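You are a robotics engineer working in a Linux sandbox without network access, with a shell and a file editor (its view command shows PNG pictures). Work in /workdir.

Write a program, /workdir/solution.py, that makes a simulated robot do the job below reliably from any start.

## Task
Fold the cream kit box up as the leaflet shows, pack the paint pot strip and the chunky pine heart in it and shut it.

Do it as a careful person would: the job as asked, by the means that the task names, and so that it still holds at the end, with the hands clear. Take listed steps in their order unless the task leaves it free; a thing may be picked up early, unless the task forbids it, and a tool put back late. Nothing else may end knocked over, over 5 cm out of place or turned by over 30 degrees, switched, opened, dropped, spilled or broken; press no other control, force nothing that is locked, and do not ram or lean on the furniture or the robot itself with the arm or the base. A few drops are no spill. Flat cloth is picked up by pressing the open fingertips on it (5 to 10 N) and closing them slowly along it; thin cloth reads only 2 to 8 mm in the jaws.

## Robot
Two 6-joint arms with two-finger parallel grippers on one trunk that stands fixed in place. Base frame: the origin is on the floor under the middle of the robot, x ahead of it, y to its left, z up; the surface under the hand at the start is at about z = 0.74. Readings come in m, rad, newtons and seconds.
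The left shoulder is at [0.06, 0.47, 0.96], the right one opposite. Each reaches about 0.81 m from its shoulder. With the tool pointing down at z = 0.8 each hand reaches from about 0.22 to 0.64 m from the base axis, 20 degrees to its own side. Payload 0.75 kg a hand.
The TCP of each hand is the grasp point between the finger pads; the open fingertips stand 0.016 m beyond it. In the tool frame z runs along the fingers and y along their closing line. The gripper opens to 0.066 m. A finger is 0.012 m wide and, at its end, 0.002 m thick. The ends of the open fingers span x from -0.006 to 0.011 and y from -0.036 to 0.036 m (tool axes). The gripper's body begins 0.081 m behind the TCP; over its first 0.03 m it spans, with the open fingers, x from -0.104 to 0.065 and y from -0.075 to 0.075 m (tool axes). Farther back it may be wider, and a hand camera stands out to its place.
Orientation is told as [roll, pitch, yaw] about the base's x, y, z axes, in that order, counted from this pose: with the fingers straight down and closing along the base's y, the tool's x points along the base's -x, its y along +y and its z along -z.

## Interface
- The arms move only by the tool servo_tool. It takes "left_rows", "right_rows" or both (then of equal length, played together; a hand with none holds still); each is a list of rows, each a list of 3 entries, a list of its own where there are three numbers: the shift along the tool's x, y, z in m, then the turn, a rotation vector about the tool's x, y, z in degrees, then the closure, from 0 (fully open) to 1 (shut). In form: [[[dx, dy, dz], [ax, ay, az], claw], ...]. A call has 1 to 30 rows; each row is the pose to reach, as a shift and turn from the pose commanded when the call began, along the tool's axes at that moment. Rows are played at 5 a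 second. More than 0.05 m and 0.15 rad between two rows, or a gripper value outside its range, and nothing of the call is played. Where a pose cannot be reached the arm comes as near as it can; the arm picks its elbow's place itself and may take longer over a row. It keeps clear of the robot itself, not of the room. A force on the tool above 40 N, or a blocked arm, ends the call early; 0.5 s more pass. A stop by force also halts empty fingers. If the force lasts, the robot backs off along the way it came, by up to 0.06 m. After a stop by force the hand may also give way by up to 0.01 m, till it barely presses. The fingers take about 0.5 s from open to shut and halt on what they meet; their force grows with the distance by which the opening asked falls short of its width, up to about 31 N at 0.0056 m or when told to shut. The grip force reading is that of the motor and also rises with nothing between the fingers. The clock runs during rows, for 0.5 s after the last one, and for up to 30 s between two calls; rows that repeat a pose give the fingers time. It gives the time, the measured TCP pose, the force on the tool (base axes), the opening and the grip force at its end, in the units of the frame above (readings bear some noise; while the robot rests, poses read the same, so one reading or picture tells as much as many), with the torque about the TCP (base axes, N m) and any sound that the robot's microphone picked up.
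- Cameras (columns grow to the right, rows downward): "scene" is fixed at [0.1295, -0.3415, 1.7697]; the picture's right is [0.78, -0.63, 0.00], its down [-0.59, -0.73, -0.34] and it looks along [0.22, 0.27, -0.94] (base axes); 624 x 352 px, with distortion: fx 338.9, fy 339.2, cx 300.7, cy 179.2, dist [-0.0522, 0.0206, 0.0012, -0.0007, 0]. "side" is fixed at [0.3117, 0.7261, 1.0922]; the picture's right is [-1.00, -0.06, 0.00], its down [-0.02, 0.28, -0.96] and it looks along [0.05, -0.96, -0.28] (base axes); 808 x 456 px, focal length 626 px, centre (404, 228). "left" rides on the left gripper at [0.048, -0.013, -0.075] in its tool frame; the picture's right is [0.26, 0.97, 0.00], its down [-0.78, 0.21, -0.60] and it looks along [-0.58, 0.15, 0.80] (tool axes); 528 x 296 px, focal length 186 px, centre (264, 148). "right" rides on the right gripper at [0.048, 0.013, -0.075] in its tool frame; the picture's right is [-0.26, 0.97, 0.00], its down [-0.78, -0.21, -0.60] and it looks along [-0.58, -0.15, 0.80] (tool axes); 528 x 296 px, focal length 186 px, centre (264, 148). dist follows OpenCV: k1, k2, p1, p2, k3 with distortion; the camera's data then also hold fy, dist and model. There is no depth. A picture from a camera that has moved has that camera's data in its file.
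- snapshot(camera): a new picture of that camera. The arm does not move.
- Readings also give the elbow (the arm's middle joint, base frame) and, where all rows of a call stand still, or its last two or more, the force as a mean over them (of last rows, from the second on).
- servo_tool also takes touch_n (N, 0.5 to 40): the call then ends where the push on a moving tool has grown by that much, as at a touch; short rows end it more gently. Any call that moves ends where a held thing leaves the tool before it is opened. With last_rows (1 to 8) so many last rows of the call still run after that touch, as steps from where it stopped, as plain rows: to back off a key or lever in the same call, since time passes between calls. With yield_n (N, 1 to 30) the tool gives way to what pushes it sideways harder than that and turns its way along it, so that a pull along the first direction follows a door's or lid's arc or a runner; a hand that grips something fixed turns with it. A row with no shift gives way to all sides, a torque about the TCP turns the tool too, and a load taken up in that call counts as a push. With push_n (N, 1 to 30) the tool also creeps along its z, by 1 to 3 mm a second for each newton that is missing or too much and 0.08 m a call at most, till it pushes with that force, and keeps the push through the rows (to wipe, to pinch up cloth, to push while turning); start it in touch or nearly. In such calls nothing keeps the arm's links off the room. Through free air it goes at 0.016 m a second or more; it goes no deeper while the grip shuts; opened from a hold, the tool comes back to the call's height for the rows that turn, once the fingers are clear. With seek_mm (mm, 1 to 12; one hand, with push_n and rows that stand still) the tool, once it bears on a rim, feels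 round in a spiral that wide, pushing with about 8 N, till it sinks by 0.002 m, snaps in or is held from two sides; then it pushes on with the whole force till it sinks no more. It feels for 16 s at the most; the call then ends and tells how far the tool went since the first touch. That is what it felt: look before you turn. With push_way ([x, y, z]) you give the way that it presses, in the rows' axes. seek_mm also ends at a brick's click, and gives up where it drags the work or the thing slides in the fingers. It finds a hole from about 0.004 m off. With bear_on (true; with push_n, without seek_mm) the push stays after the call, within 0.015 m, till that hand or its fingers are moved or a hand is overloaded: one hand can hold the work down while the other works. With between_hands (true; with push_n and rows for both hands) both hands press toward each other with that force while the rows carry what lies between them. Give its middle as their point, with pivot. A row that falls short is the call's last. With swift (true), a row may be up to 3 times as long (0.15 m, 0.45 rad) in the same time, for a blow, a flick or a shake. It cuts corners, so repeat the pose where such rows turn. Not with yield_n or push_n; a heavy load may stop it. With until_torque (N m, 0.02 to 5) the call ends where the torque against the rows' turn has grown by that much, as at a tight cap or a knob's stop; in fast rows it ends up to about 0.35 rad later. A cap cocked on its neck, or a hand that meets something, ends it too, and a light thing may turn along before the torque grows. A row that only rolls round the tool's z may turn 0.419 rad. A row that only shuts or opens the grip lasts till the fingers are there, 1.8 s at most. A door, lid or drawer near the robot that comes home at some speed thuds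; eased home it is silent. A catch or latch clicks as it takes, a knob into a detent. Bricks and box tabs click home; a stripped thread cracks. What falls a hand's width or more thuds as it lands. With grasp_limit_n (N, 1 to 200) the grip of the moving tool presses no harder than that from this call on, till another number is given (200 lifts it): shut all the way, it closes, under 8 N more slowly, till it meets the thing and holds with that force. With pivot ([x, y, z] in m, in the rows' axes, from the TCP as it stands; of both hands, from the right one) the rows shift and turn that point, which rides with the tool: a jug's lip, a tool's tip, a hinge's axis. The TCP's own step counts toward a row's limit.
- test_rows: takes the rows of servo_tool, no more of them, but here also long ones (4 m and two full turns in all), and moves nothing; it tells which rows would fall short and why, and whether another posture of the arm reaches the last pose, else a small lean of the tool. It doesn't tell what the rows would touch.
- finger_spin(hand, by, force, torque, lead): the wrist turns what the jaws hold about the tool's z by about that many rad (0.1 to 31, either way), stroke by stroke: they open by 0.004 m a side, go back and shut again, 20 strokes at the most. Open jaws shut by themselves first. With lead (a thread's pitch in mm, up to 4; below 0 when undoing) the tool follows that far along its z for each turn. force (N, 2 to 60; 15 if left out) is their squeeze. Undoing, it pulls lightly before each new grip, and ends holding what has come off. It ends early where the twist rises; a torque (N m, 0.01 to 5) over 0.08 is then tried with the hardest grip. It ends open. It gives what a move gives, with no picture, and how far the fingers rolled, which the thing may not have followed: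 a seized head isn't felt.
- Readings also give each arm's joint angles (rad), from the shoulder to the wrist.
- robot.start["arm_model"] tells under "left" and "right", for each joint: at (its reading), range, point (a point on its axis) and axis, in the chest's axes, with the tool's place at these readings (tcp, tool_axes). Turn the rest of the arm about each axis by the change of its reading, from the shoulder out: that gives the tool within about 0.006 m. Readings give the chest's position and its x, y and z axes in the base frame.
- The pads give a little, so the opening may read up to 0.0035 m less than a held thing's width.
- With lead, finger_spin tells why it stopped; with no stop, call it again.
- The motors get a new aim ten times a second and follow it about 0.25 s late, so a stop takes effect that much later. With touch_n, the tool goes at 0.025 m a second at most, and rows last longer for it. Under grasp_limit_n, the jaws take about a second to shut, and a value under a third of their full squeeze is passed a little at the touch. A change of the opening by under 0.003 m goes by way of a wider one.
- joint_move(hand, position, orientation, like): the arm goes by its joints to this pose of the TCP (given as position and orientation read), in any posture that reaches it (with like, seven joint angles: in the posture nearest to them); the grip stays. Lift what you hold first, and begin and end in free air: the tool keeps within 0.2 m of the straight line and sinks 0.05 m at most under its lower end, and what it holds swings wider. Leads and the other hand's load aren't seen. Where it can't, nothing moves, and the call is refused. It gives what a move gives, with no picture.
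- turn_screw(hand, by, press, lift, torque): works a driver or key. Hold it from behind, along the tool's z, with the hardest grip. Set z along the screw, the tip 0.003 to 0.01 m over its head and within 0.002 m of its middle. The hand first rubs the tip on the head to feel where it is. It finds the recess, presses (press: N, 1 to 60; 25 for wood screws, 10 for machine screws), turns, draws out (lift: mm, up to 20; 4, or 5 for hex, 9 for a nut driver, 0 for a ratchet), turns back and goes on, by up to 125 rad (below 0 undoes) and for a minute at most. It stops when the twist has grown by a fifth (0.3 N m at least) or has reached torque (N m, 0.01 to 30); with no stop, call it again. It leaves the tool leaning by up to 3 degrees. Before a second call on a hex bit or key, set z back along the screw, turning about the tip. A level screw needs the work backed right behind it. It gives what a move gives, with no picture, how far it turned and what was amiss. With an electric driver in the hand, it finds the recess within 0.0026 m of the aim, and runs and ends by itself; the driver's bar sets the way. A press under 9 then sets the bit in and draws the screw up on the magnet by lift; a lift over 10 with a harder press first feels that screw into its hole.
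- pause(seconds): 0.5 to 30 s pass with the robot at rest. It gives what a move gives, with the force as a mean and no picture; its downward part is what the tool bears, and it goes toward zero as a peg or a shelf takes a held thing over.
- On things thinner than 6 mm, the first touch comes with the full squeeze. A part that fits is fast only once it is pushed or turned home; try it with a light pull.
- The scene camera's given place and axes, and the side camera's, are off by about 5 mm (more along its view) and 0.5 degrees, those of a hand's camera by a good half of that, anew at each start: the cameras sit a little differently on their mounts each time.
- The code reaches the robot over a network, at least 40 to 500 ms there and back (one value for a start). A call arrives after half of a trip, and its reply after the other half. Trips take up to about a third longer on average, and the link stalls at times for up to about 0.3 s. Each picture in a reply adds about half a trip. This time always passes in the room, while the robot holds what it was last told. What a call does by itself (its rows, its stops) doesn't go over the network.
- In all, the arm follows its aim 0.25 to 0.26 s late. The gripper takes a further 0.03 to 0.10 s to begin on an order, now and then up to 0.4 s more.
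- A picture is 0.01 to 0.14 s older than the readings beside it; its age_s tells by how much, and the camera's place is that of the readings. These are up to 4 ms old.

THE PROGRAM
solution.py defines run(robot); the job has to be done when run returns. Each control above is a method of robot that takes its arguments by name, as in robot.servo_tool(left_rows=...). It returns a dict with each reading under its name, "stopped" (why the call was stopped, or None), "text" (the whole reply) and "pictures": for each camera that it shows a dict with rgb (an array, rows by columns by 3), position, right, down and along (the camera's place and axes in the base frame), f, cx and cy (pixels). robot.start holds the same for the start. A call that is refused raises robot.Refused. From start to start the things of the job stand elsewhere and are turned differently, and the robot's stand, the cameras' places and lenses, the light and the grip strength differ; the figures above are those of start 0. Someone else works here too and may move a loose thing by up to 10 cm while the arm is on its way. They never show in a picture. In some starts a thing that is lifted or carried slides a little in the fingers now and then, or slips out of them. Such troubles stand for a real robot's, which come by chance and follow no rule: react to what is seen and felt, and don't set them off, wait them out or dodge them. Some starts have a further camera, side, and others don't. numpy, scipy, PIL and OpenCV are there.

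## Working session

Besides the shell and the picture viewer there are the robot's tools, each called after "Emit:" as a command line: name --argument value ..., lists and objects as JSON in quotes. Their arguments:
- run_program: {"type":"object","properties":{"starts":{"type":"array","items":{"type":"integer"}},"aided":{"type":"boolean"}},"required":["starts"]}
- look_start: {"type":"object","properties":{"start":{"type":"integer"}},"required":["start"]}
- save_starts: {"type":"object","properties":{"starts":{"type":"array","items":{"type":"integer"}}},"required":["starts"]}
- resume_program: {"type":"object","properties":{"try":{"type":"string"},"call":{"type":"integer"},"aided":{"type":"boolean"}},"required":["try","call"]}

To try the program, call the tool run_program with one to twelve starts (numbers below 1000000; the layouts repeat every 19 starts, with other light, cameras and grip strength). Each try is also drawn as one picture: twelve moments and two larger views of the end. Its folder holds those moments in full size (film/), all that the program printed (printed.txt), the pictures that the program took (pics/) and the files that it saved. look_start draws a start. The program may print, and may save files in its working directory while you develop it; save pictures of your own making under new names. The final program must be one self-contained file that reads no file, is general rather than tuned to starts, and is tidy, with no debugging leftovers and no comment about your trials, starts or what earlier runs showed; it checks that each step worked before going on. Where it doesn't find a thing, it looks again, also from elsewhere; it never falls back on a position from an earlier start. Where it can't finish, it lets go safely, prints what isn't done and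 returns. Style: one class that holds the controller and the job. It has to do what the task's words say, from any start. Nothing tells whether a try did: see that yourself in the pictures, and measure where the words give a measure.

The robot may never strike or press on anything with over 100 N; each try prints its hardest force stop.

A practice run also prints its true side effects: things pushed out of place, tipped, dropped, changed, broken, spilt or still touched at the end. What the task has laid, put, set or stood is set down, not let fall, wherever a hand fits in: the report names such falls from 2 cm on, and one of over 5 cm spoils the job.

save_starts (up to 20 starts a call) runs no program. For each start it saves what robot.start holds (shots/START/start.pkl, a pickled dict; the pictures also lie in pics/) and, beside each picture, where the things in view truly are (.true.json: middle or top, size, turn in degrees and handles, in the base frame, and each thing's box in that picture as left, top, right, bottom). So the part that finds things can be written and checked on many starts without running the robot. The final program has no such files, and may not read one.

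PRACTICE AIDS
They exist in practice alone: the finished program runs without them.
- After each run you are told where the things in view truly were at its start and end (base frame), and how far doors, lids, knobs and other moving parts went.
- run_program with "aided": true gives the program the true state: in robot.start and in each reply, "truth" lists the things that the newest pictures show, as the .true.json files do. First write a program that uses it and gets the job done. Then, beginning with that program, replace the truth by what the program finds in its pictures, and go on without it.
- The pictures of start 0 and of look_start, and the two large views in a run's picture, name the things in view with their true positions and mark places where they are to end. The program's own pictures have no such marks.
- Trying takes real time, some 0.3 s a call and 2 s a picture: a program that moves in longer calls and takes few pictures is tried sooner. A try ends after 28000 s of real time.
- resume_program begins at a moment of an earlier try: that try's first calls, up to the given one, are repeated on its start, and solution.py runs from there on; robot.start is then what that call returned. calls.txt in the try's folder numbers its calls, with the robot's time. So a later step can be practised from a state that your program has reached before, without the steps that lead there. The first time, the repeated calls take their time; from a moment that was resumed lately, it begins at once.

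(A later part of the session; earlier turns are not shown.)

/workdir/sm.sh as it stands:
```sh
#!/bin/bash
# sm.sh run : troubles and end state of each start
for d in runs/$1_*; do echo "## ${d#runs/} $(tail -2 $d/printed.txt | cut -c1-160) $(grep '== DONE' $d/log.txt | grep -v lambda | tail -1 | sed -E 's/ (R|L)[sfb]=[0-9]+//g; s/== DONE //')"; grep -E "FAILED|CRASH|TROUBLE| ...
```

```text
start 132: the program ran to its end; ended at 1415 s after 628 calls; force stops 0; side effects: none; picture: runs/095_start132/film.png
truly, at the start (base frame, m): cream kit box middle [0.36, -0.172, 0.741], turned 164.0 degrees; paint pot strip middle [0.356, 0.31, 0.752], turned -130.0 degrees; cream kit box inside top [0.359, -0.173, 0.742], turned 164.0 degrees; chunky pine heart middle [0.413, 0.193, 0.75], turned -155.0 degrees; cream kit box right front ear middle [0.29, -0.042, 0.741], turned to -0.0 degrees (shut 90.0, open 0.0); cream kit box right side middle [0.261, -0.145, 0.741], turned to -0.0 degrees (shut 90.0, open 0.0); cream kit box front wall middle [0.388, -0.069, 0.741], turned to -0.0 degrees (shut 90.0, open 0.0); cream kit box wall top middle [0.396, -0.041, 0.741], turned to -0.0 degrees (shut 90.0, open 0.0); cream kit box inner wall middle [0.404, -0.013, 0.741], turned to -0.0 degrees (shut 90.0, open 0.0); cream kit box right back ear middle [0.233, -0.247, 0.741], turned to 0.0 degrees (shut 90.0, open 0.0); cream kit box back wall middle [0.331, -0.275, 0.741], turned to -0.0 degrees (shut 90.0, open 0.0); cream kit box left front ear middle [0.487, -0.096, 0.741], turned to -0.0 degrees (shut 90.0, open 0.0); cream kit box left side middle [0.459, -0.2, 0.741], turned to -0.0 degrees (shut 90.0, open 0.0); cream kit box left back ear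 middle [0.43, -0.302, 0.741], turned to 0.0 degrees (shut 90.0, open 0.0); blue sock middle [0.599, 0.345, 0.744], its own corners (two of the hem, then the upper outer ends) [[0.458, 0.382, 0.745], [0.591, 0.279, 0.745], [0.751, 0.352, 0.746], [0.724, 0.402, 0.747]], the middle of its top edge [0.571, 0.35, 0.741], 100% lying open; cream kit box right lid wing middle [0.213, -0.352, 0.741], turned to 0.0 degrees (shut 90.0, open 0.0)
truly, at the end (base frame, m): cream kit box middle [0.352, -0.03, 0.741], turned 178.0 degrees; paint pot strip middle [0.348, -0.059, 0.754], turned 176.0 degrees; cream kit box inside top [0.352, -0.032, 0.742], turned 178.0 degrees; chunky pine heart middle [0.343, -0.012, 0.752], turned -143.0 degrees; cream kit box back wall middle [0.349, -0.112, 0.768], turned to 87.7 degrees (shut 90.0, open 0.0); cream kit box right back ear middle [0.301, -0.106, 0.767], turned to 89.5 degrees (shut 90.0, open 0.0); cream kit box left back ear middle [0.397, -0.11, 0.768], turned to 89.5 degrees (shut 90.0, open 0.0); blue sock middle [0.599, 0.44, 0.744], its own corners (two of the hem, then the upper outer ends) [[0.458, 0.477, 0.745], [0.591, 0.374, 0.745], [0.751, 0.447, 0.746], [0.724, 0.497, 0.747]], the middle of its top edge [0.571, 0.445, 0.741], 100% lying open; blue sock middle [0.599, 0.345, 0.744], its own corners (two of the hem, then the upper outer ends) [[0.458, 0.382, 0.745], [0.591, 0.279, 0.745], [0.751, 0.352, 0.746], [0.724, 0.402, 0.747]], the middle of its top edge [0.571, 0.35, 0.741], 100% lying open; cream kit box wall top middle [0.355, 0.048, 0.794], turned to 92.7 degrees (shut 90.0, open 0.0); cream kit box right front ear middle [0.308, 0.049, 0.767], turned to 89.6 degrees (shut 90.0, open 0.0); cream kit box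 front wall middle [0.355, 0.051, 0.768], turned to 89.5 degrees (shut 90.0, open 0.0); cream kit box inner wall middle [0.355, 0.044, 0.768], turned to 86.5 degrees (shut 90.0, open 0.0); cream kit box lid middle [0.352, -0.037, 0.793], turned to 92.9 degrees (shut 90.0, open 0.0); cream kit box lid flap middle [0.355, 0.04, 0.77], turned to 86.9 degrees (shut 90.0, open 0.0); cream kit box left front ear middle [0.402, 0.046, 0.768], turned to 89.6 degrees (shut 90.0, open 0.0)
truly, parts that move: cream kit box right front ear turns from 90 (shut) to 0 (open) degrees: -0 at the start, -38.8 to 163.4 on the way, 89.6 at the end; cream kit box right side turns from 90 (shut) to 0 (open) degrees: -0 at the start, -0 to 150.7 on the way, 89.8 at the end; cream kit box front wall turns from 90 (shut) to 0 (open) degrees: -0 at the start, -0.2 to 90.5 on the way, 89.5 at the end; cream kit box wall top turns from 90 (shut) to 0 (open) degrees: -0 at the start, -0.2 to 95 on the way, 92.7 at the end; cream kit box inner wall turns from 90 (shut) to 0 (open) degrees: -0 at the start, -0.1 to 135.1 on the way, 86.5 at the end; cream kit box right back ear turns from 90 (shut) to 0 (open) degrees: 0 at the start, -38.7 to 161.2 on the way, 89.5 at the end; cream kit box back wall turns from 90 (shut) to 0 (open) degrees: -0 at the start, -4.2 to 87.7 on the way, 87.7 at the end; cream kit box left front ear turns from 90 (shut) to 0 (open) degrees: -0 at the start, -27 to 159.9 on the way, 89.6 at the end

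start 134: the program ran to its end; ended at 1421 s after 744 calls; force stops 1, the hardest at 40 N; side effects: none; picture: runs/095_start134/film.png
truly, at the start (base frame, m): cream kit box middle [0.461, -0.173, 0.741], turned 147.0 degrees; paint pot strip middle [0.435, 0.224, 0.752], turned -66.0 degrees; cream kit box inside top [0.46, -0.175, 0.742], turned 147.0 degrees; chunky pine heart middle [0.452, 0.081, 0.75], turned -28.0 degrees; cream kit box back wall middle [0.403, -0.263, 0.741], turned to -0.0 degrees (shut 90.0, open 0.0); cream kit box right back ear middle [0.318, -0.207, 0.741], turned to 0.0 degrees (shut 90.0, open 0.0); cream kit box lid middle [0.348, -0.35, 0.741], turned to 0.0 degrees (shut 90.0, open 0.0); cream kit box left back ear middle [0.49, -0.318, 0.741], turned to 0.0 degrees (shut 90.0, open 0.0); cream kit box right side middle [0.375, -0.118, 0.741], turned to -0.0 degrees (shut 90.0, open 0.0); cream kit box right lid wing middle [0.268, -0.302, 0.741], turned to 0.0 degrees (shut 90.0, open 0.0); cream kit box left side middle [0.547, -0.229, 0.741], turned to -0.0 degrees (shut 90.0, open 0.0); cream kit box left lid wing middle [0.424, -0.403, 0.741], turned to 0.0 degrees (shut 90.0, open 0.0); cream kit box lid flap middle [0.295, -0.432, 0.741], turned to 0.0 degrees (shut 90.0, open 0.0); cream kit box front wall middle [0.519, -0.083, 0.741], turned to -0.0 degrees (shut 90.0, open 0.0); cream kit box right front ear middle [0.433, -0.028, 0.741], turned to -0.0 degrees (shut 90.0, open 0.0); cream kit box left front ear middle [0.605, -0.139, 0.741], turned to -0.0 degrees (shut 90.0, open 0.0)
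truly, at the end (base frame, m): cream kit box middle [0.346, -0.026, 0.741], turned 177.0 degrees; paint pot strip middle [0.34, -0.054, 0.754], turned 178.0 degrees; cream kit box inside top [0.346, -0.027, 0.742], turned 177.0 degrees; chunky pine heart middle [0.338, -0.005, 0.752], turned -137.0 degrees; cream kit box back wall middle [0.342, -0.107, 0.768], turned to 87.8 degrees (shut 90.0, open 0.0); cream kit box right back ear middle [0.295, -0.101, 0.767], turned to 89.5 degrees (shut 90.0, open 0.0); cream kit box left back ear middle [0.389, -0.106, 0.767], turned to 89.5 degrees (shut 90.0, open 0.0); cream kit box wall top middle [0.35, 0.052, 0.794], turned to 93.1 degrees (shut 90.0, open 0.0); cream kit box right front ear middle [0.304, 0.054, 0.767], turned to 89.6 degrees (shut 90.0, open 0.0); cream kit box front wall middle [0.35, 0.055, 0.768], turned to 89.5 degrees (shut 90.0, open 0.0); cream kit box inner wall middle [0.35, 0.049, 0.768], turned to 86.2 degrees (shut 90.0, open 0.0); cream kit box lid flap middle [0.35, 0.045, 0.765], turned to 85.2 degrees (shut 90.0, open 0.0); cream kit box lid middle [0.346, -0.032, 0.791], turned to 94.6 degrees (shut 90.0, open 0.0); cream kit box left front ear middle [0.397, 0.05, 0.767], turned to 89.6 degrees (shut 90.0, open 0.0); blue sock middle [0.649, 0.39, 0.744], its own corners (two of the hem, then the upper outer ends) [[0.508, 0.427, 0.745], [0.641, 0.324, 0.745], [0.801, 0.397, 0.746], [0.774, 0.447, 0.747]], the middle of its top edge [0.621, 0.395, 0.741], 100% lying open; cream kit box right side middle [0.27, -0.022, 0.768], turned to 91.1 degrees (shut 90.0, open 0.0)
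truly, parts that move: cream kit box back wall turns from 90 (shut) to 0 (open) degrees: -0 at the start, -4.2 to 87.9 on the way, 87.8 at the end; cream kit box right back ear turns from 90 (shut) to 0 (open) degrees: 0 at the start, -49.3 to 162.6 on the way, 89.5 at the end; cream kit box lid turns from 90 (shut) to 0 (open) degrees: 0 at the start, -0.8 to 104.1 on the way, 94.6 at the end; cream kit box left back ear turns from 90 (shut) to 0 (open) degrees: 0 at the start, -43 to 162.9 on the way, 89.5 at the end; cream kit box right side turns from 90 (shut) to 0 (open) degrees: -0 at the start, -0 to 153.5 on the way, 91.1 at the end; cream kit box right lid wing turns from 90 (shut) to 0 (open) degrees: 0 at the start, -1.4 to 155.5 on the way, 89.6 at the end; cream kit box left side turns from 90 (shut) to 0 (open) degrees: -0 at the start, -0 to 152.4 on the way, 90.5 at the end; cream kit box left lid wing turns from 90 (shut) to 0 (open) degrees: 0 at the start, 0 to 154.6 on the way, 88.6 at the end
```

```bash
cd /workdir; ./sm.sh 095 2>&1 | cut -c1-230; cat runs/095_start117/log.txt | cut -c1-200 | head -44
```

```text
## 095_start112  [643 1376] shut front=90 ridge=82 inner=98 back=88 lid=93 Rw=90 Lw=89 flap=87 box=350,-20,179 cpu 70
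[492 1041] TROUBLE the arm fell short of a pose attempt>fold_front>lock_front:1300
[492 1041] FAILED the arm fell short of a pose @ [lock_front:1300, move:446, play:89, play:428] Rs=89 Ls=89 Rf=90 Lf=90 Rb=89 Lb=92 front=90 ridge=84 inner=96 back=-2 box=348,-26,179 tilt=2
## 095_start113  [623 1190] shut front=90 ridge=89 inner=91 back=88 lid=94 Rw=89 Lw=89 flap=86 box=356,-21,179 cpu 67
[472 880] TROUBLE the arm was stopped: stopped in row 2 (right hand): the force on the tool passed its limit fold_front>lock_front>release:959
[472 880] FAILED the arm was stopped: stopped in row 2 (right hand): the force on the tool passed @ [release:959, move:446, play:89, play:424] Rs=90 Ls=89 Rf=90 Lf=90 Rb=90 Lb=92 front=90 ridge=90 inner=89 Rw=1 box=365,-25,179
## 095_start114  [713 1316] shut front=90 ridge=92 inner=87 back=88 lid=93 Rw=89 Lw=90 flap=87 box=351,-18,179 cpu 74
## 095_start115  [641 1227] shut front=90 ridge=93 inner=86 back=88 lid=94 Rw=90 Lw=89 flap=86 box=348,-19,178 cpu 67
## 095_start116  [581 1268] shut front=90 ridge=93 inner=86 back=88 lid=93 Rw=90 Lw=90 flap=86 box=347,-24,178 cpu 61
## 095_start117  [26 46] learn_arms  box=311,-225,156 cpu 3
[110 211] FAILED the paint pot strip is still in the way @ [park:978]  box=311,-225,156
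[198 414] FAILED the paint pot strip is still in the way @ [park:978]  box=311,-225,156
[283 567] FAILED the paint pot strip is still in the way @ [park:978]  box=311,-225,156
[368 721] FAILED the paint pot strip is still in the way @ [park:978]  box=311,-225,156
[455 894] FAILED the paint pot strip is still in the way @ [park:978]  box=311,-225,156
[541 1062] FAILED the paint pot strip is still in the way @ [park:978]  box=311,-225,156
## 095_start118  [650 1235] shut front=90 ridge=93 inner=86 back=88 lid=94 Rw=90 Lw=89 flap=86 box=340,-19,178 cpu 66
## 095_start127  [647 1284] shut front=90 ridge=93 inner=86 back=88 lid=94 Rw=90 Lw=89 flap=86 box=346,-29,178 cpu 66
## 095_start130  [640 1174] shut front=90 ridge=93 inner=86 back=88 lid=93 Rw=90 Lw=90 flap=86 box=346,-22,177 cpu 67
## 095_start131  [650 1249] shut front=90 ridge=92 inner=87 back=88 lid=93 Rw=89 Lw=88 flap=86 box=355,-23,179 cpu 70
[26 47] FAILED the looks at the blank dont agree @ [learn_arms:1017, study:628]  box=370,-332,194
## 095_start132  [625 1408] shut front=90 ridge=93 inner=86 back=88 lid=93 Rw=90 Lw=90 flap=87 box=352,-30,178 cpu 67
## 095_start134  [741 1416] shut front=90 ridge=93 inner=86 back=88 lid=95 Rw=90 Lw=89 flap=85 box=346,-26,177 cpu 79
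[619 1160] TROUBLE the arm was stopped: stopped in row 6 (right hand): the force on the tool passed its limit fold_lid>raise_lid>take_flap:1369
[619 1160] FAILED the arm was stopped: stopped in row 6 (right hand): the force on the tool passed @ [take_flap:1369, move:446, play:89, play:424] Rs=91 Ls=91 Rf=90 Lf=90 Rb=90 Lb=91 front=90 ridge=94 inner=85 flap=15 box=347,-22,
[2 2] == STEP learn_arms
[26 46] cal r0.4 r0.4 r0.8 r0.7 r0.7 l1.0 l0.8 l1.4 l1.1 off [7 1 0]
[26 46]   l [-0.7, 0.3, 0.2, -0.8, -0.8, 0.0, 0.8, -2.0, 2.4, -2.3, -2.8, 1.5, -0.0, 0.3, -0.3]
[26 46]   r [0.3, 0.1, 0.2, -1.2, -2.9, 1.4, -0.8, 2.0, 1.4, 1.8, -0.2, -3.4, -0.1, -0.1, 0.2]
[26 46] == DONE learn_arms  box=311,-225,156 cpu 3
[28 48] == STEP park
[33 57] spy paint 0.98 [323. 100.  32.] [315.  99. 752.] 211.0 0
[37 66] spy pine  0.94 [583. -67. 274.] [576. -69. 750.] 276.0 0
[40 73] spy paint 0.97 [323. 100.  32.] [315.  99. 752.] 211.0 0
[42 78] carry paint left tilt 0 head 90 to [350. 220. 746.] cpu 6
[44 82] spy paint 0.96 [323. 102.  32.] [315.  99. 752.] 211.0 0
[52 98] spy paint 0.99 [347. 220.   2.] [342. 218. 752.] 182.0 0
[54 102] carry paint left tilt 0 head 90 to [290. 180. 746.] cpu 7
[56 105] spy paint 0.97 [347. 221.   2.] [342. 218. 752.] 182.0 0
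[64 121] spy paint 0.99 [289. 180.   0.] [282. 179. 752.] 180.0 0
[66 125] carry paint left tilt 0 head 90 to [350. 220. 746.] cpu 8
[68 128] spy paint 0.97 [289. 181.   0.] [282. 179. 752.] 180.0 0
[76 142] spy paint 0.99 [348. 222.   0.] [343. 220. 752.] 179.0 0
[78 146] carry paint left tilt 8 head 90 to [289.  180.  746.7] cpu 9
[80 149] spy paint 0.95 [349. 223.  -2.] [343. 220. 752.] 179.0 0
[88 164] spy paint 0.98 [291. 181.   0.] [285. 179. 752.] 179.0 0
[90 168] carry paint left tilt 0 head 90 to [350. 220. 746.] cpu 10
[92 171] spy paint 0.98 [291. 181.   0.] [285. 179. 752.] 179.0 0
[100 187] spy paint 0.99 [352. 223. 178.] [346. 221. 752.] 177.0 0
[102 191] carry paint left tilt 0 head 90 to [310. 180. 746.] cpu 11
[104 198] spy paint 1.00 [351. 223. 178.] [346. 221. 752.] 177.0 0
[110 211] FAILED the paint pot strip is still in the way @ ['park:978']  box=311,-225,156
[116 218] == STEP park
[119 223] spy paint 0.99 [312. 181.   0.] [306. 179. 752.] 180.0 0
[122 230] spy pine  0.92 [583. -67. 274.] [576. -69. 750.] 276.0 0
[125 236] spy paint 0.99 [312. 181.   0.] [306. 179. 752.] 180.0 0
[127 240] carry paint left tilt 0 head 270 to [350. 220. 746.] cpu 13
[130 252] spy paint 0.97 [311. 181.   0.] [306. 179. 752.] 180.0 0
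[138 270] spy paint 0.99 [350. 224.  -2.] [345. 220. 752.] 179.0 0
[140 274] carry paint left tilt 0 head 270 to [310. 180. 746.] cpu 14
[142 281] spy paint 0.95 [350. 223.  -2.] [345. 220. 752.] 179.0 0
[150 298] spy paint 0.98 [310. 180.   0.] [304. 179. 752.] 179.0 0
[152 302] carry paint left tilt 0 head 270 to [350. 220. 746.] cpu 16
[155 314] spy paint 0.98 [309. 180.   0.] [304. 179. 752.] 179.0 0
[163 332] spy paint 0.98 [352. 222.  -2.] [347. 220. 752.] 179.0 0
[165 336] carry paint left tilt 0 head 270 to [310. 180. 746.] cpu 17
[167 343] spy paint 0.95 [352. 222.  -2.] [347. 220. 752.] 179.0 0
[175 362] spy paint 0.98 [313. 182.   0.] [306. 181. 752.] 180.0 0
[177 366] carry paint left tilt 0 head 270 to [350. 220. 746.] cpu 18
```

```bash
cd /workdir && ls && cat src/d_things.py
```

```text
__pycache__
br.py
build.sh
core.py
dev.py
dv.py
ed.py
fl.sh
full.py
hb.pkl
hb.py
hh.py
hs.py
job.py
last.sh
lg.sh
mont.py
mv.sh
old
pics
rb.py
res.py
resume.txt
rm.sh
runs
see.py
shots
show.sh
sm.sh
sol.py
solution.py
src
start0
t1.py
t2.py
t3.py
t4.py
t5.py
t6.py
t7.py
th.py
tk.py
trk.py
v
    # ---- The strip and the heart ----

    def match_thing(self, view, name, middle, reach, cell=0.002, yaws=np.arange(0, 360, 8)):
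        """Lays a thing's edges over the table around a place; gives the best place (x, y, yaw) and how well they fit there."""
        thing, half = THINGS[name], int(0.06 / cell)
        xs, ys = [at + np.arange(-reach - 0.06, reach + 0.06, cell) for at in middle[:2]]
        pixels = project(view, level_grid(xs, ys, TABLE + thing.height / 1000))
        colour = sample(view.log, pixels)
        shade = cv2.GaussianBlur(colour @ np.float32(thing.colours), (0, 0), 0.0016 / cell)
        slope = np.stack([cv2.Sobel(shade, -1, 1 - k, k) for k in (0, 1)], -1) / (8000 * cell)
        lit = cv2.erode(np.uint8(colour.max(-1) > np.log(60)), np.ones((5, 5)))
        slope *= lit[..., None] / np.sqrt((slope ** 2).sum(-1, keepdims=True) + 0.012 ** 2)
        slope -= 0.7 * cv2.GaussianBlur(slope, (0, 0), 0.008 / cell)
        weight = np.outer(abs(ys - middle[1]) <= reach, abs(xs - middle[0]) <= reach)
        if thing.wooden:
            weight = weight * cv2.blur(sample(wood_in(view), pixels, 0), (half // 2, half // 2)) ** 2
        found = []
        for yaw in yaws:
            R, shape = about(Z, yaw)[:2, :2], np.zeros((2 * half + 1, 2 * half + 1, 2), np.float32)
            columns, rows = np.rint(thing.edges[:, :2] @ R.T / (1000 * cell)).astype(int).T + half
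            np.add.at(shape, (rows, columns), thing.edges[:, 2:] @ R.T / len(rows))
            fit = weight * sum(cv2.filter2D(slope[..., k], -1, shape[..., k], borderType=cv2.BORDER_CONSTANT) for k in (0, 1))
            row, column = np.unravel_index(fit.argmax(), fit.shape)
            place = np.array([xs[column], ys[row], yaw])
            found.append((place, fit.max() + (0.6 * np.clip(self.relief(view, name, place), 0, 0.5) - 0.12) * thing.wooden))
        return max(found, key=lambda pair: pair[1])

    def relief(self, view, name, place):
        """How the shaded side of a thing stands out from its top and from the ground; that tells wood from the table's grain."""
        thing, outline = THINGS[name], self.outline(name, place)
        inward = thing.edges[:, 2:] @ about(Z, place[2])[:2, :2].T
        near = np.argsort(inward @ (view.at[:2] - place[:2]))[:16]
        top, side, foot = [sample(view.log, project(view, np.c_[(outline + by * inward)[near], np.full(16, TABLE + z / 1000)])[None]).mean(-1)
                           for by, z in ((0.004, thing.height), (0, 0.55 * thing.height), (-0.012, 0))]
        return min(np.median(top - side), 0.15 + abs(np.median(foot - side)))

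    def spy(self, view, name, middle, reach):
        """The exact place of a thing in a close view, or None. It stands on table or card, unlike the leaflet's drawings."""
        rough = self.match_thing(view, name, middle, reach)[0]
        place, fit = self.match_thing(view, name, rough, 0.006, 0.001, rough[2] + np.arange(-12, 13, 2))
        around = np.c_[place[:2] + arc(0, 0, 0.05, 0, 337.5)[:, :2], np.full(16, TABLE)]
        bare = sample(self.bare_in(view), project(view, around)[None], 0).mean()
        expected = name in self.things and np.linalg.norm((place - self.things[name])[:2]) < 0.025
        return place if fit > (0.5 if expected else 0.6) and bare > 0.45 else None

    def bare_in(self, view):
        """Tells for each pixel whether it shows the table or the box."""
        return np.maximum(wood_in(view), self.render(view, frames(self.box)) > 0)

    def by_tray(self, at, within):
        return self.box["front"] > 10 and np.linalg.norm(at[:2] - self.spot(0, 0)[:2]) < within

    def look_at(self, hand, at, distance):
        """Looks at a place on the table from the side of the hand's shoulder, or into the tray from above."""
        away = (np.r_[at[:2], 0] - self.arm[hand].points[0]) * [1, 1, 0]
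        pitch = np.clip(130 * (np.linalg.norm(away) - 0.35), 0, 40)
        R = about(Z, np.degrees(np.arctan2(away[1], away[0]))) @ facing(hand, 0, 0, pitch)
        way = self.vantage(hand, np.r_[at[:2], TABLE], self.upright(hand) if self.by_tray(at, 0.1) else R, distance)
        way[0][0], way[0][2] = max(way[0][0], 0.27), max(way[0][2], self.headroom(hand))
        if SIDE[hand] * self.aimed(OTHER[hand])[0][1] > -0.3:
            self.aside(OTHER[hand])
        self.go(hand, way)
        return self.look(hand)

    def hand_for(self, at):
        return "left" if np.linalg.norm(at[:2] - self.arm["left"].points[0, :2]) < 0.73 or at[1] > 0 else "right"

    def guesses(self, name):
        """Places where a thing may be: where it was seen last, then what wider views from several places show."""
        if name in self.things:
            yield self.things[name]
        self.aside(*HANDS)
        self.scene = self.snapshot("scene")
        yield self.match_thing(self.scene, name, (0.5, 0.12), 0.3)[0]
        for hand, x, y in (("left", 0.34, 0.15), ("left", 0.5, 0.2), ("left", 0.62, 0.1), ("right", 0.45, -0.1), ("left", 0.35, 0.35)):
            place, fit = self.match_thing(self.look_at(hand, np.array([x, y]), 0.33), name, (x, y), 0.25)
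            if fit > 0.45:
                yield place

    def find(self, name):
        """Finds a thing and has a close look at it."""
        for guess in self.guesses(name):
            for _ in range(3):
                self.close_view = self.look_at(self.hand_for(guess), guess, 0.22)
                place = self.spy(self.close_view, name, guess, 0.12)
                if place is None:
                    break
                if np.linalg.norm((place - guess)[:2]) < 0.025:
                    self.things[name] = place
                    return
                guess = place
        self.things.pop(name, None)
        raise RuntimeError(f"the {name} is nowhere to be seen")

    def outline(self, name, place):
        return THINGS[name].edges[:, :2] @ about(Z, place[2])[:2, :2].T / 1000 + place[:2]

    def clutter(self, name, views):
        """Gives a test of how many points aren't seen to be free: of the other thing, the tray's walls, and all that isn't table or box."""
        maps, (R, t) = [(view, self.bare_in(view)) for view in views], frames(self.box)["floor"]
        others = [self.outline(other, place) for other, place in self.things.items() if other != name]

        def test(points, room):
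            free = np.max([sample(image, project(view, points)[None], 0)[0] for view, image in maps], 0)
            if self.box["front"] > 10:
                free *= (abs(abs((points - t) @ R[:, :2]).max(1) - 0.08) > 0.02) | (points[:, 2] > TABLE + 0.06)
            near = [np.linalg.norm(points[:, None, :2] - other, axis=2).min() for other in others]
            return 1 - free.mean() + (min(near, default=1) < room)
        return test

    def holding(self, at, heading, tilt):
        """The pose in which the fingers, tilted about their closing line, hold something that stands at a place."""
        R = about(Z, heading - 90) @ about(Y, tilt) @ DOWN
        return np.r_[at[:2], TABLE + 0.013 + 0.005 * abs(sind(tilt))] + R[:, 2] * 0.007 / cosd(tilt), R

    def in_reach(self, hand, ways):
        shoulder = self.arm[hand].points[0]
        for p, R in ways:
            if np.linalg.norm((p - 0.2 * R[:, 2] - shoulder)[:2]) > 0.6 or (p + (BODY - TIP) @ R.T)[:, 2].min() < TABLE + 0.022:
                return False
        return self.posture(hand, ways)[1] < 1.5

    def grips(self, name, steepest):
        """The grips on a thing, the best first: the place held, heading and tilt, and where the thing's middle is from it."""
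        thing, place, found = THINGS[name], self.things[name], []
        clutter = self.clutter(name, [self.close_view, self.scene])
        feet = np.array([[x, sign * (thing.width / 2000 + y), 0] for x in (-0.008, 0.008) for y in (0.01, 0.02) for sign in (-1, 1)])
        for x, y, heading, awkward in thing.grips:
            at = place[:2] + about(Z, place[2])[:2, :2] @ [x / 1000, y / 1000]
            for flip in (0, 180):
                for tilt in range(-steepest, steepest + 1, 8):
                    p, R = self.holding(at, place[2] + heading + flip, tilt)
                    cost = abs(tilt) / 40 + awkward / 20 + 4 * clutter(p + feet @ R.T, 0.006) + 2 * clutter(p + (BODY - TIP) @ R.T, 0)
                    found.append((cost, SimpleNamespace(at=at, heading=place[2] + heading + flip, tilt=tilt, place=place)))
        return [grip for _, grip in sorted(found, key=lambda pair: pair[0])]

    def crosses(self, name, start, end):
        """Whether a thing, carried straight from one place to another, passes over the other thing."""
        line = np.linspace(start, end, 20)[:, None]
        return any(np.linalg.norm(line - self.outline(other, place)[::4], axis=2).min() < 0.045
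                   for other, place in self.things.items() if other != name)

    def passage(self, name, grip, at, heading, floor):
        """The poses that carry a thing from its grip to a new place, as low as may be."""
        spin, poses, low = (heading - grip.heading + 180) % 360 - 180, [], 0.048 if self.crosses(name, grip.at, at) else 0.025
        for t in np.linspace(0, 1, 7):
            p, R = self.holding(grip.at + (at - grip.at) * t, grip.heading + spin * t, grip.tilt)
            poses.append((p + Z * (0.072 if self.by_tray(p, 0.22) else low), R))
        p, R = self.holding(at, heading, grip.tilt)
        return [self.holding(grip.at, grip.heading, grip.tilt)] + poses + [(p + Z * floor, R)]

    def plan(self, name, hands, targets, steepest, floor=0.0):
        """The first hand, grip and passage that bring a thing to one of the targets (place held, heading), or None."""
        grips = self.grips(name, steepest)
        for hand in hands:
            for grip in grips:
                p, R = self.holding(grip.at, grip.heading, grip.tilt)
                if self.in_reach(hand, [(p, R), (p + 0.04 * Z, R)]):
                    for at, heading in targets(grip):
                        poses = self.passage(name, grip, at, heading, floor)
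                        if self.in_reach(hand, poses[-1:]) and self.in_reach(hand, poses):
                            return hand, grip, poses
        return None

    def plan_packing(self, name, box):
        x, y, heading = THINGS[name].packed
        R, t = frames(box)["floor"]
        targets = [((t + R @ [x / 1000, y / 1000, 0])[:2], box["yaw"] + heading + flip) for flip in (0, 180)]
        return self.plan(name, ["left"], lambda grip: targets * int(np.linalg.norm(grip.at - grip.place[:2]) < 0.01), 24, CARD)

    def carried_to(self, grip, at, heading):
        """Where a thing ends whose grip is brought to this place and heading."""
        spin = heading - grip.heading
        return np.r_[at + about(Z, spin)[:2, :2] @ (grip.place[:2] - grip.at), grip.place[2] + spin]

    def in_the_way(self, name, place):
        return (self.outline(name, place) < WORK_ROOM).all(1).any()

    def plan_parking(self, name):
        """Plans to put a thing on bare table, if possible beside the work place and near the left arm."""
        clutter = self.clutter(name, [self.scene])
        ring = np.array([[cosd(angle), sind(angle)] for angle in range(0, 360, 60)])

        def targets(grip):
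            found = []
            for at in level_grid(np.arange(0.29, 0.52, 0.02), np.arange(-0.06, 0.43, 0.02), 0)[..., :2].reshape(-1, 2):
                for heading in range(0, 180, 45):
                    place = self.carried_to(grip, at, heading)
                    room = (self.outline(name, place)[::8, None] + 0.018 * ring).reshape(-1, 2)
                    cost = 20 * clutter(np.c_[room, np.full(len(room), TABLE)], 0.022)
                    if cost < 2:
                        cost += self.in_the_way(name, place) + 0.5 * self.crosses(name, grip.at, at)
                        found.append((cost + 4 * np.linalg.norm(at - [0.3, 0.32]), at, heading))
            return [(at, heading + flip) for _, at, heading in sorted(found, key=lambda each: each[0]) for flip in (0, 180)]
        return self.plan(name, HANDS, targets, 48)

    def carry(self, name, hand, grip, poses):
        """Picks a thing up, carries it through the poses and sets it down, unless it is no longer where it was seen."""
        thing, (p, R), (end, end_axes) = THINGS[name], poses[0], poses[-1]
        claw = max(1 - (thing.width + 26) / 66, 0)
        if SIDE[hand] * self.aimed(OTHER[hand])[0][1] > -0.3:
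            self.aside(OTHER[hand])
        self.go(hand, (p + 0.02 * Z - 0.09 * R[:, 2], R, 0), *poses)
        place = self.spy(self.look(hand), name, grip.place, 0.02)
        if place is None or np.linalg.norm((place - grip.place)[:2]) > 0.012:
            return
        p = p + np.r_[(place - grip.place)[:2], 0]
        self.level(hand)
        self.move(hand, (p + 0.03 * Z, R, claw), (p,), step=0.015)
        self.move(hand, (p, R, 1), pace=0.15)
        try:
            if abs(self.opening(hand) - thing.width) > 9:
                return
            self.held = hand, p, R
            self.move(hand, (p + 0.012 * Z,), *poses[1:-1], (end + 0.012 * Z, end_axes), step=0.02)
            self.things[name] = self.carried_to(grip, end[:2], np.degrees(np.arctan2(end_axes[1, 1], end_axes[0, 1])))
            self.level(hand)
            self.move(hand, (end,), step=0.004)
            self.held = None
        finally:
            self.put_back()
            self.release(hand, 14)
            self.move(hand, (self.aimed(hand)[0] + 0.08 * Z,), step=0.02)

    def put_back(self):
        """Sets a thing that is still in the fingers down where it was taken from."""
        if self.held:
            (hand, p, R), self.held = self.held, None
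            if self.opening(hand) > 10:
                self.move(hand, (np.r_[self.aimed(hand)[0][:2], p[2] + 0.072], None, None, SLACK), (p + 0.072 * Z, R), (p + 0.012 * Z,))
                self.move(hand, (p,), step=0.004)

    def release(self, hand, by):
        """Opens the fingers by so many mm from where they are."""
        self.arm[hand].claw = np.clip(1 - (self.opening(hand) + 2) / 66, 0, 1)
        self.move(hand, (None, None, max(self.arm[hand].claw - by / 66, 0), SLACK), pace=0.07)

    def park(self):
        """Takes both things off the work place, to where the left hand can fetch them for the box."""
        self.scene = self.snapshot("scene")
        for name in THINGS:
            self.find(name)
        for name in sorted(THINGS, key=lambda name: -self.things[name][1]):
            for _ in range(6):
                self.find(name)
                if not self.in_the_way(name, self.things[name]) and self.plan_packing(name, flat_blank(*WORK_PLACE)):
                    break
                self.aside(*HANDS)
                self.scene = self.snapshot("scene")
                plan = self.plan_parking(name)
                if not plan:
                    raise RuntimeError(f"there is no way to move the {name}")
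                self.carry(name, *plan)
            else:
                raise RuntimeError(f"the {name} is still in the way")

    def packed(self, name):
        """Whether a thing lies on the box's floor, clear of where the wings and the flap go."""
        R, t = frames(self.box)["floor"]
        inside = (self.outline(name, self.things[name]) - t[:2]) @ R[:2, :2]
        return (abs(inside - [0, 0.005]) < [0.069, 0.074]).all()

    def pack(self):
        self.aside(*HANDS)
        self.scene = self.snapshot("scene")
        for name in THINGS:
            for _ in range(5):
                self.find(name)
                if self.packed(name):
                    break
                plan = self.plan_packing(name, self.box) or self.plan_parking(name)
                if not plan:
                    raise RuntimeError(f"there is no way to pack the {name}")
                self.carry(name, *plan)
            else:
                raise RuntimeError(f"the {name} is not in the box")
```

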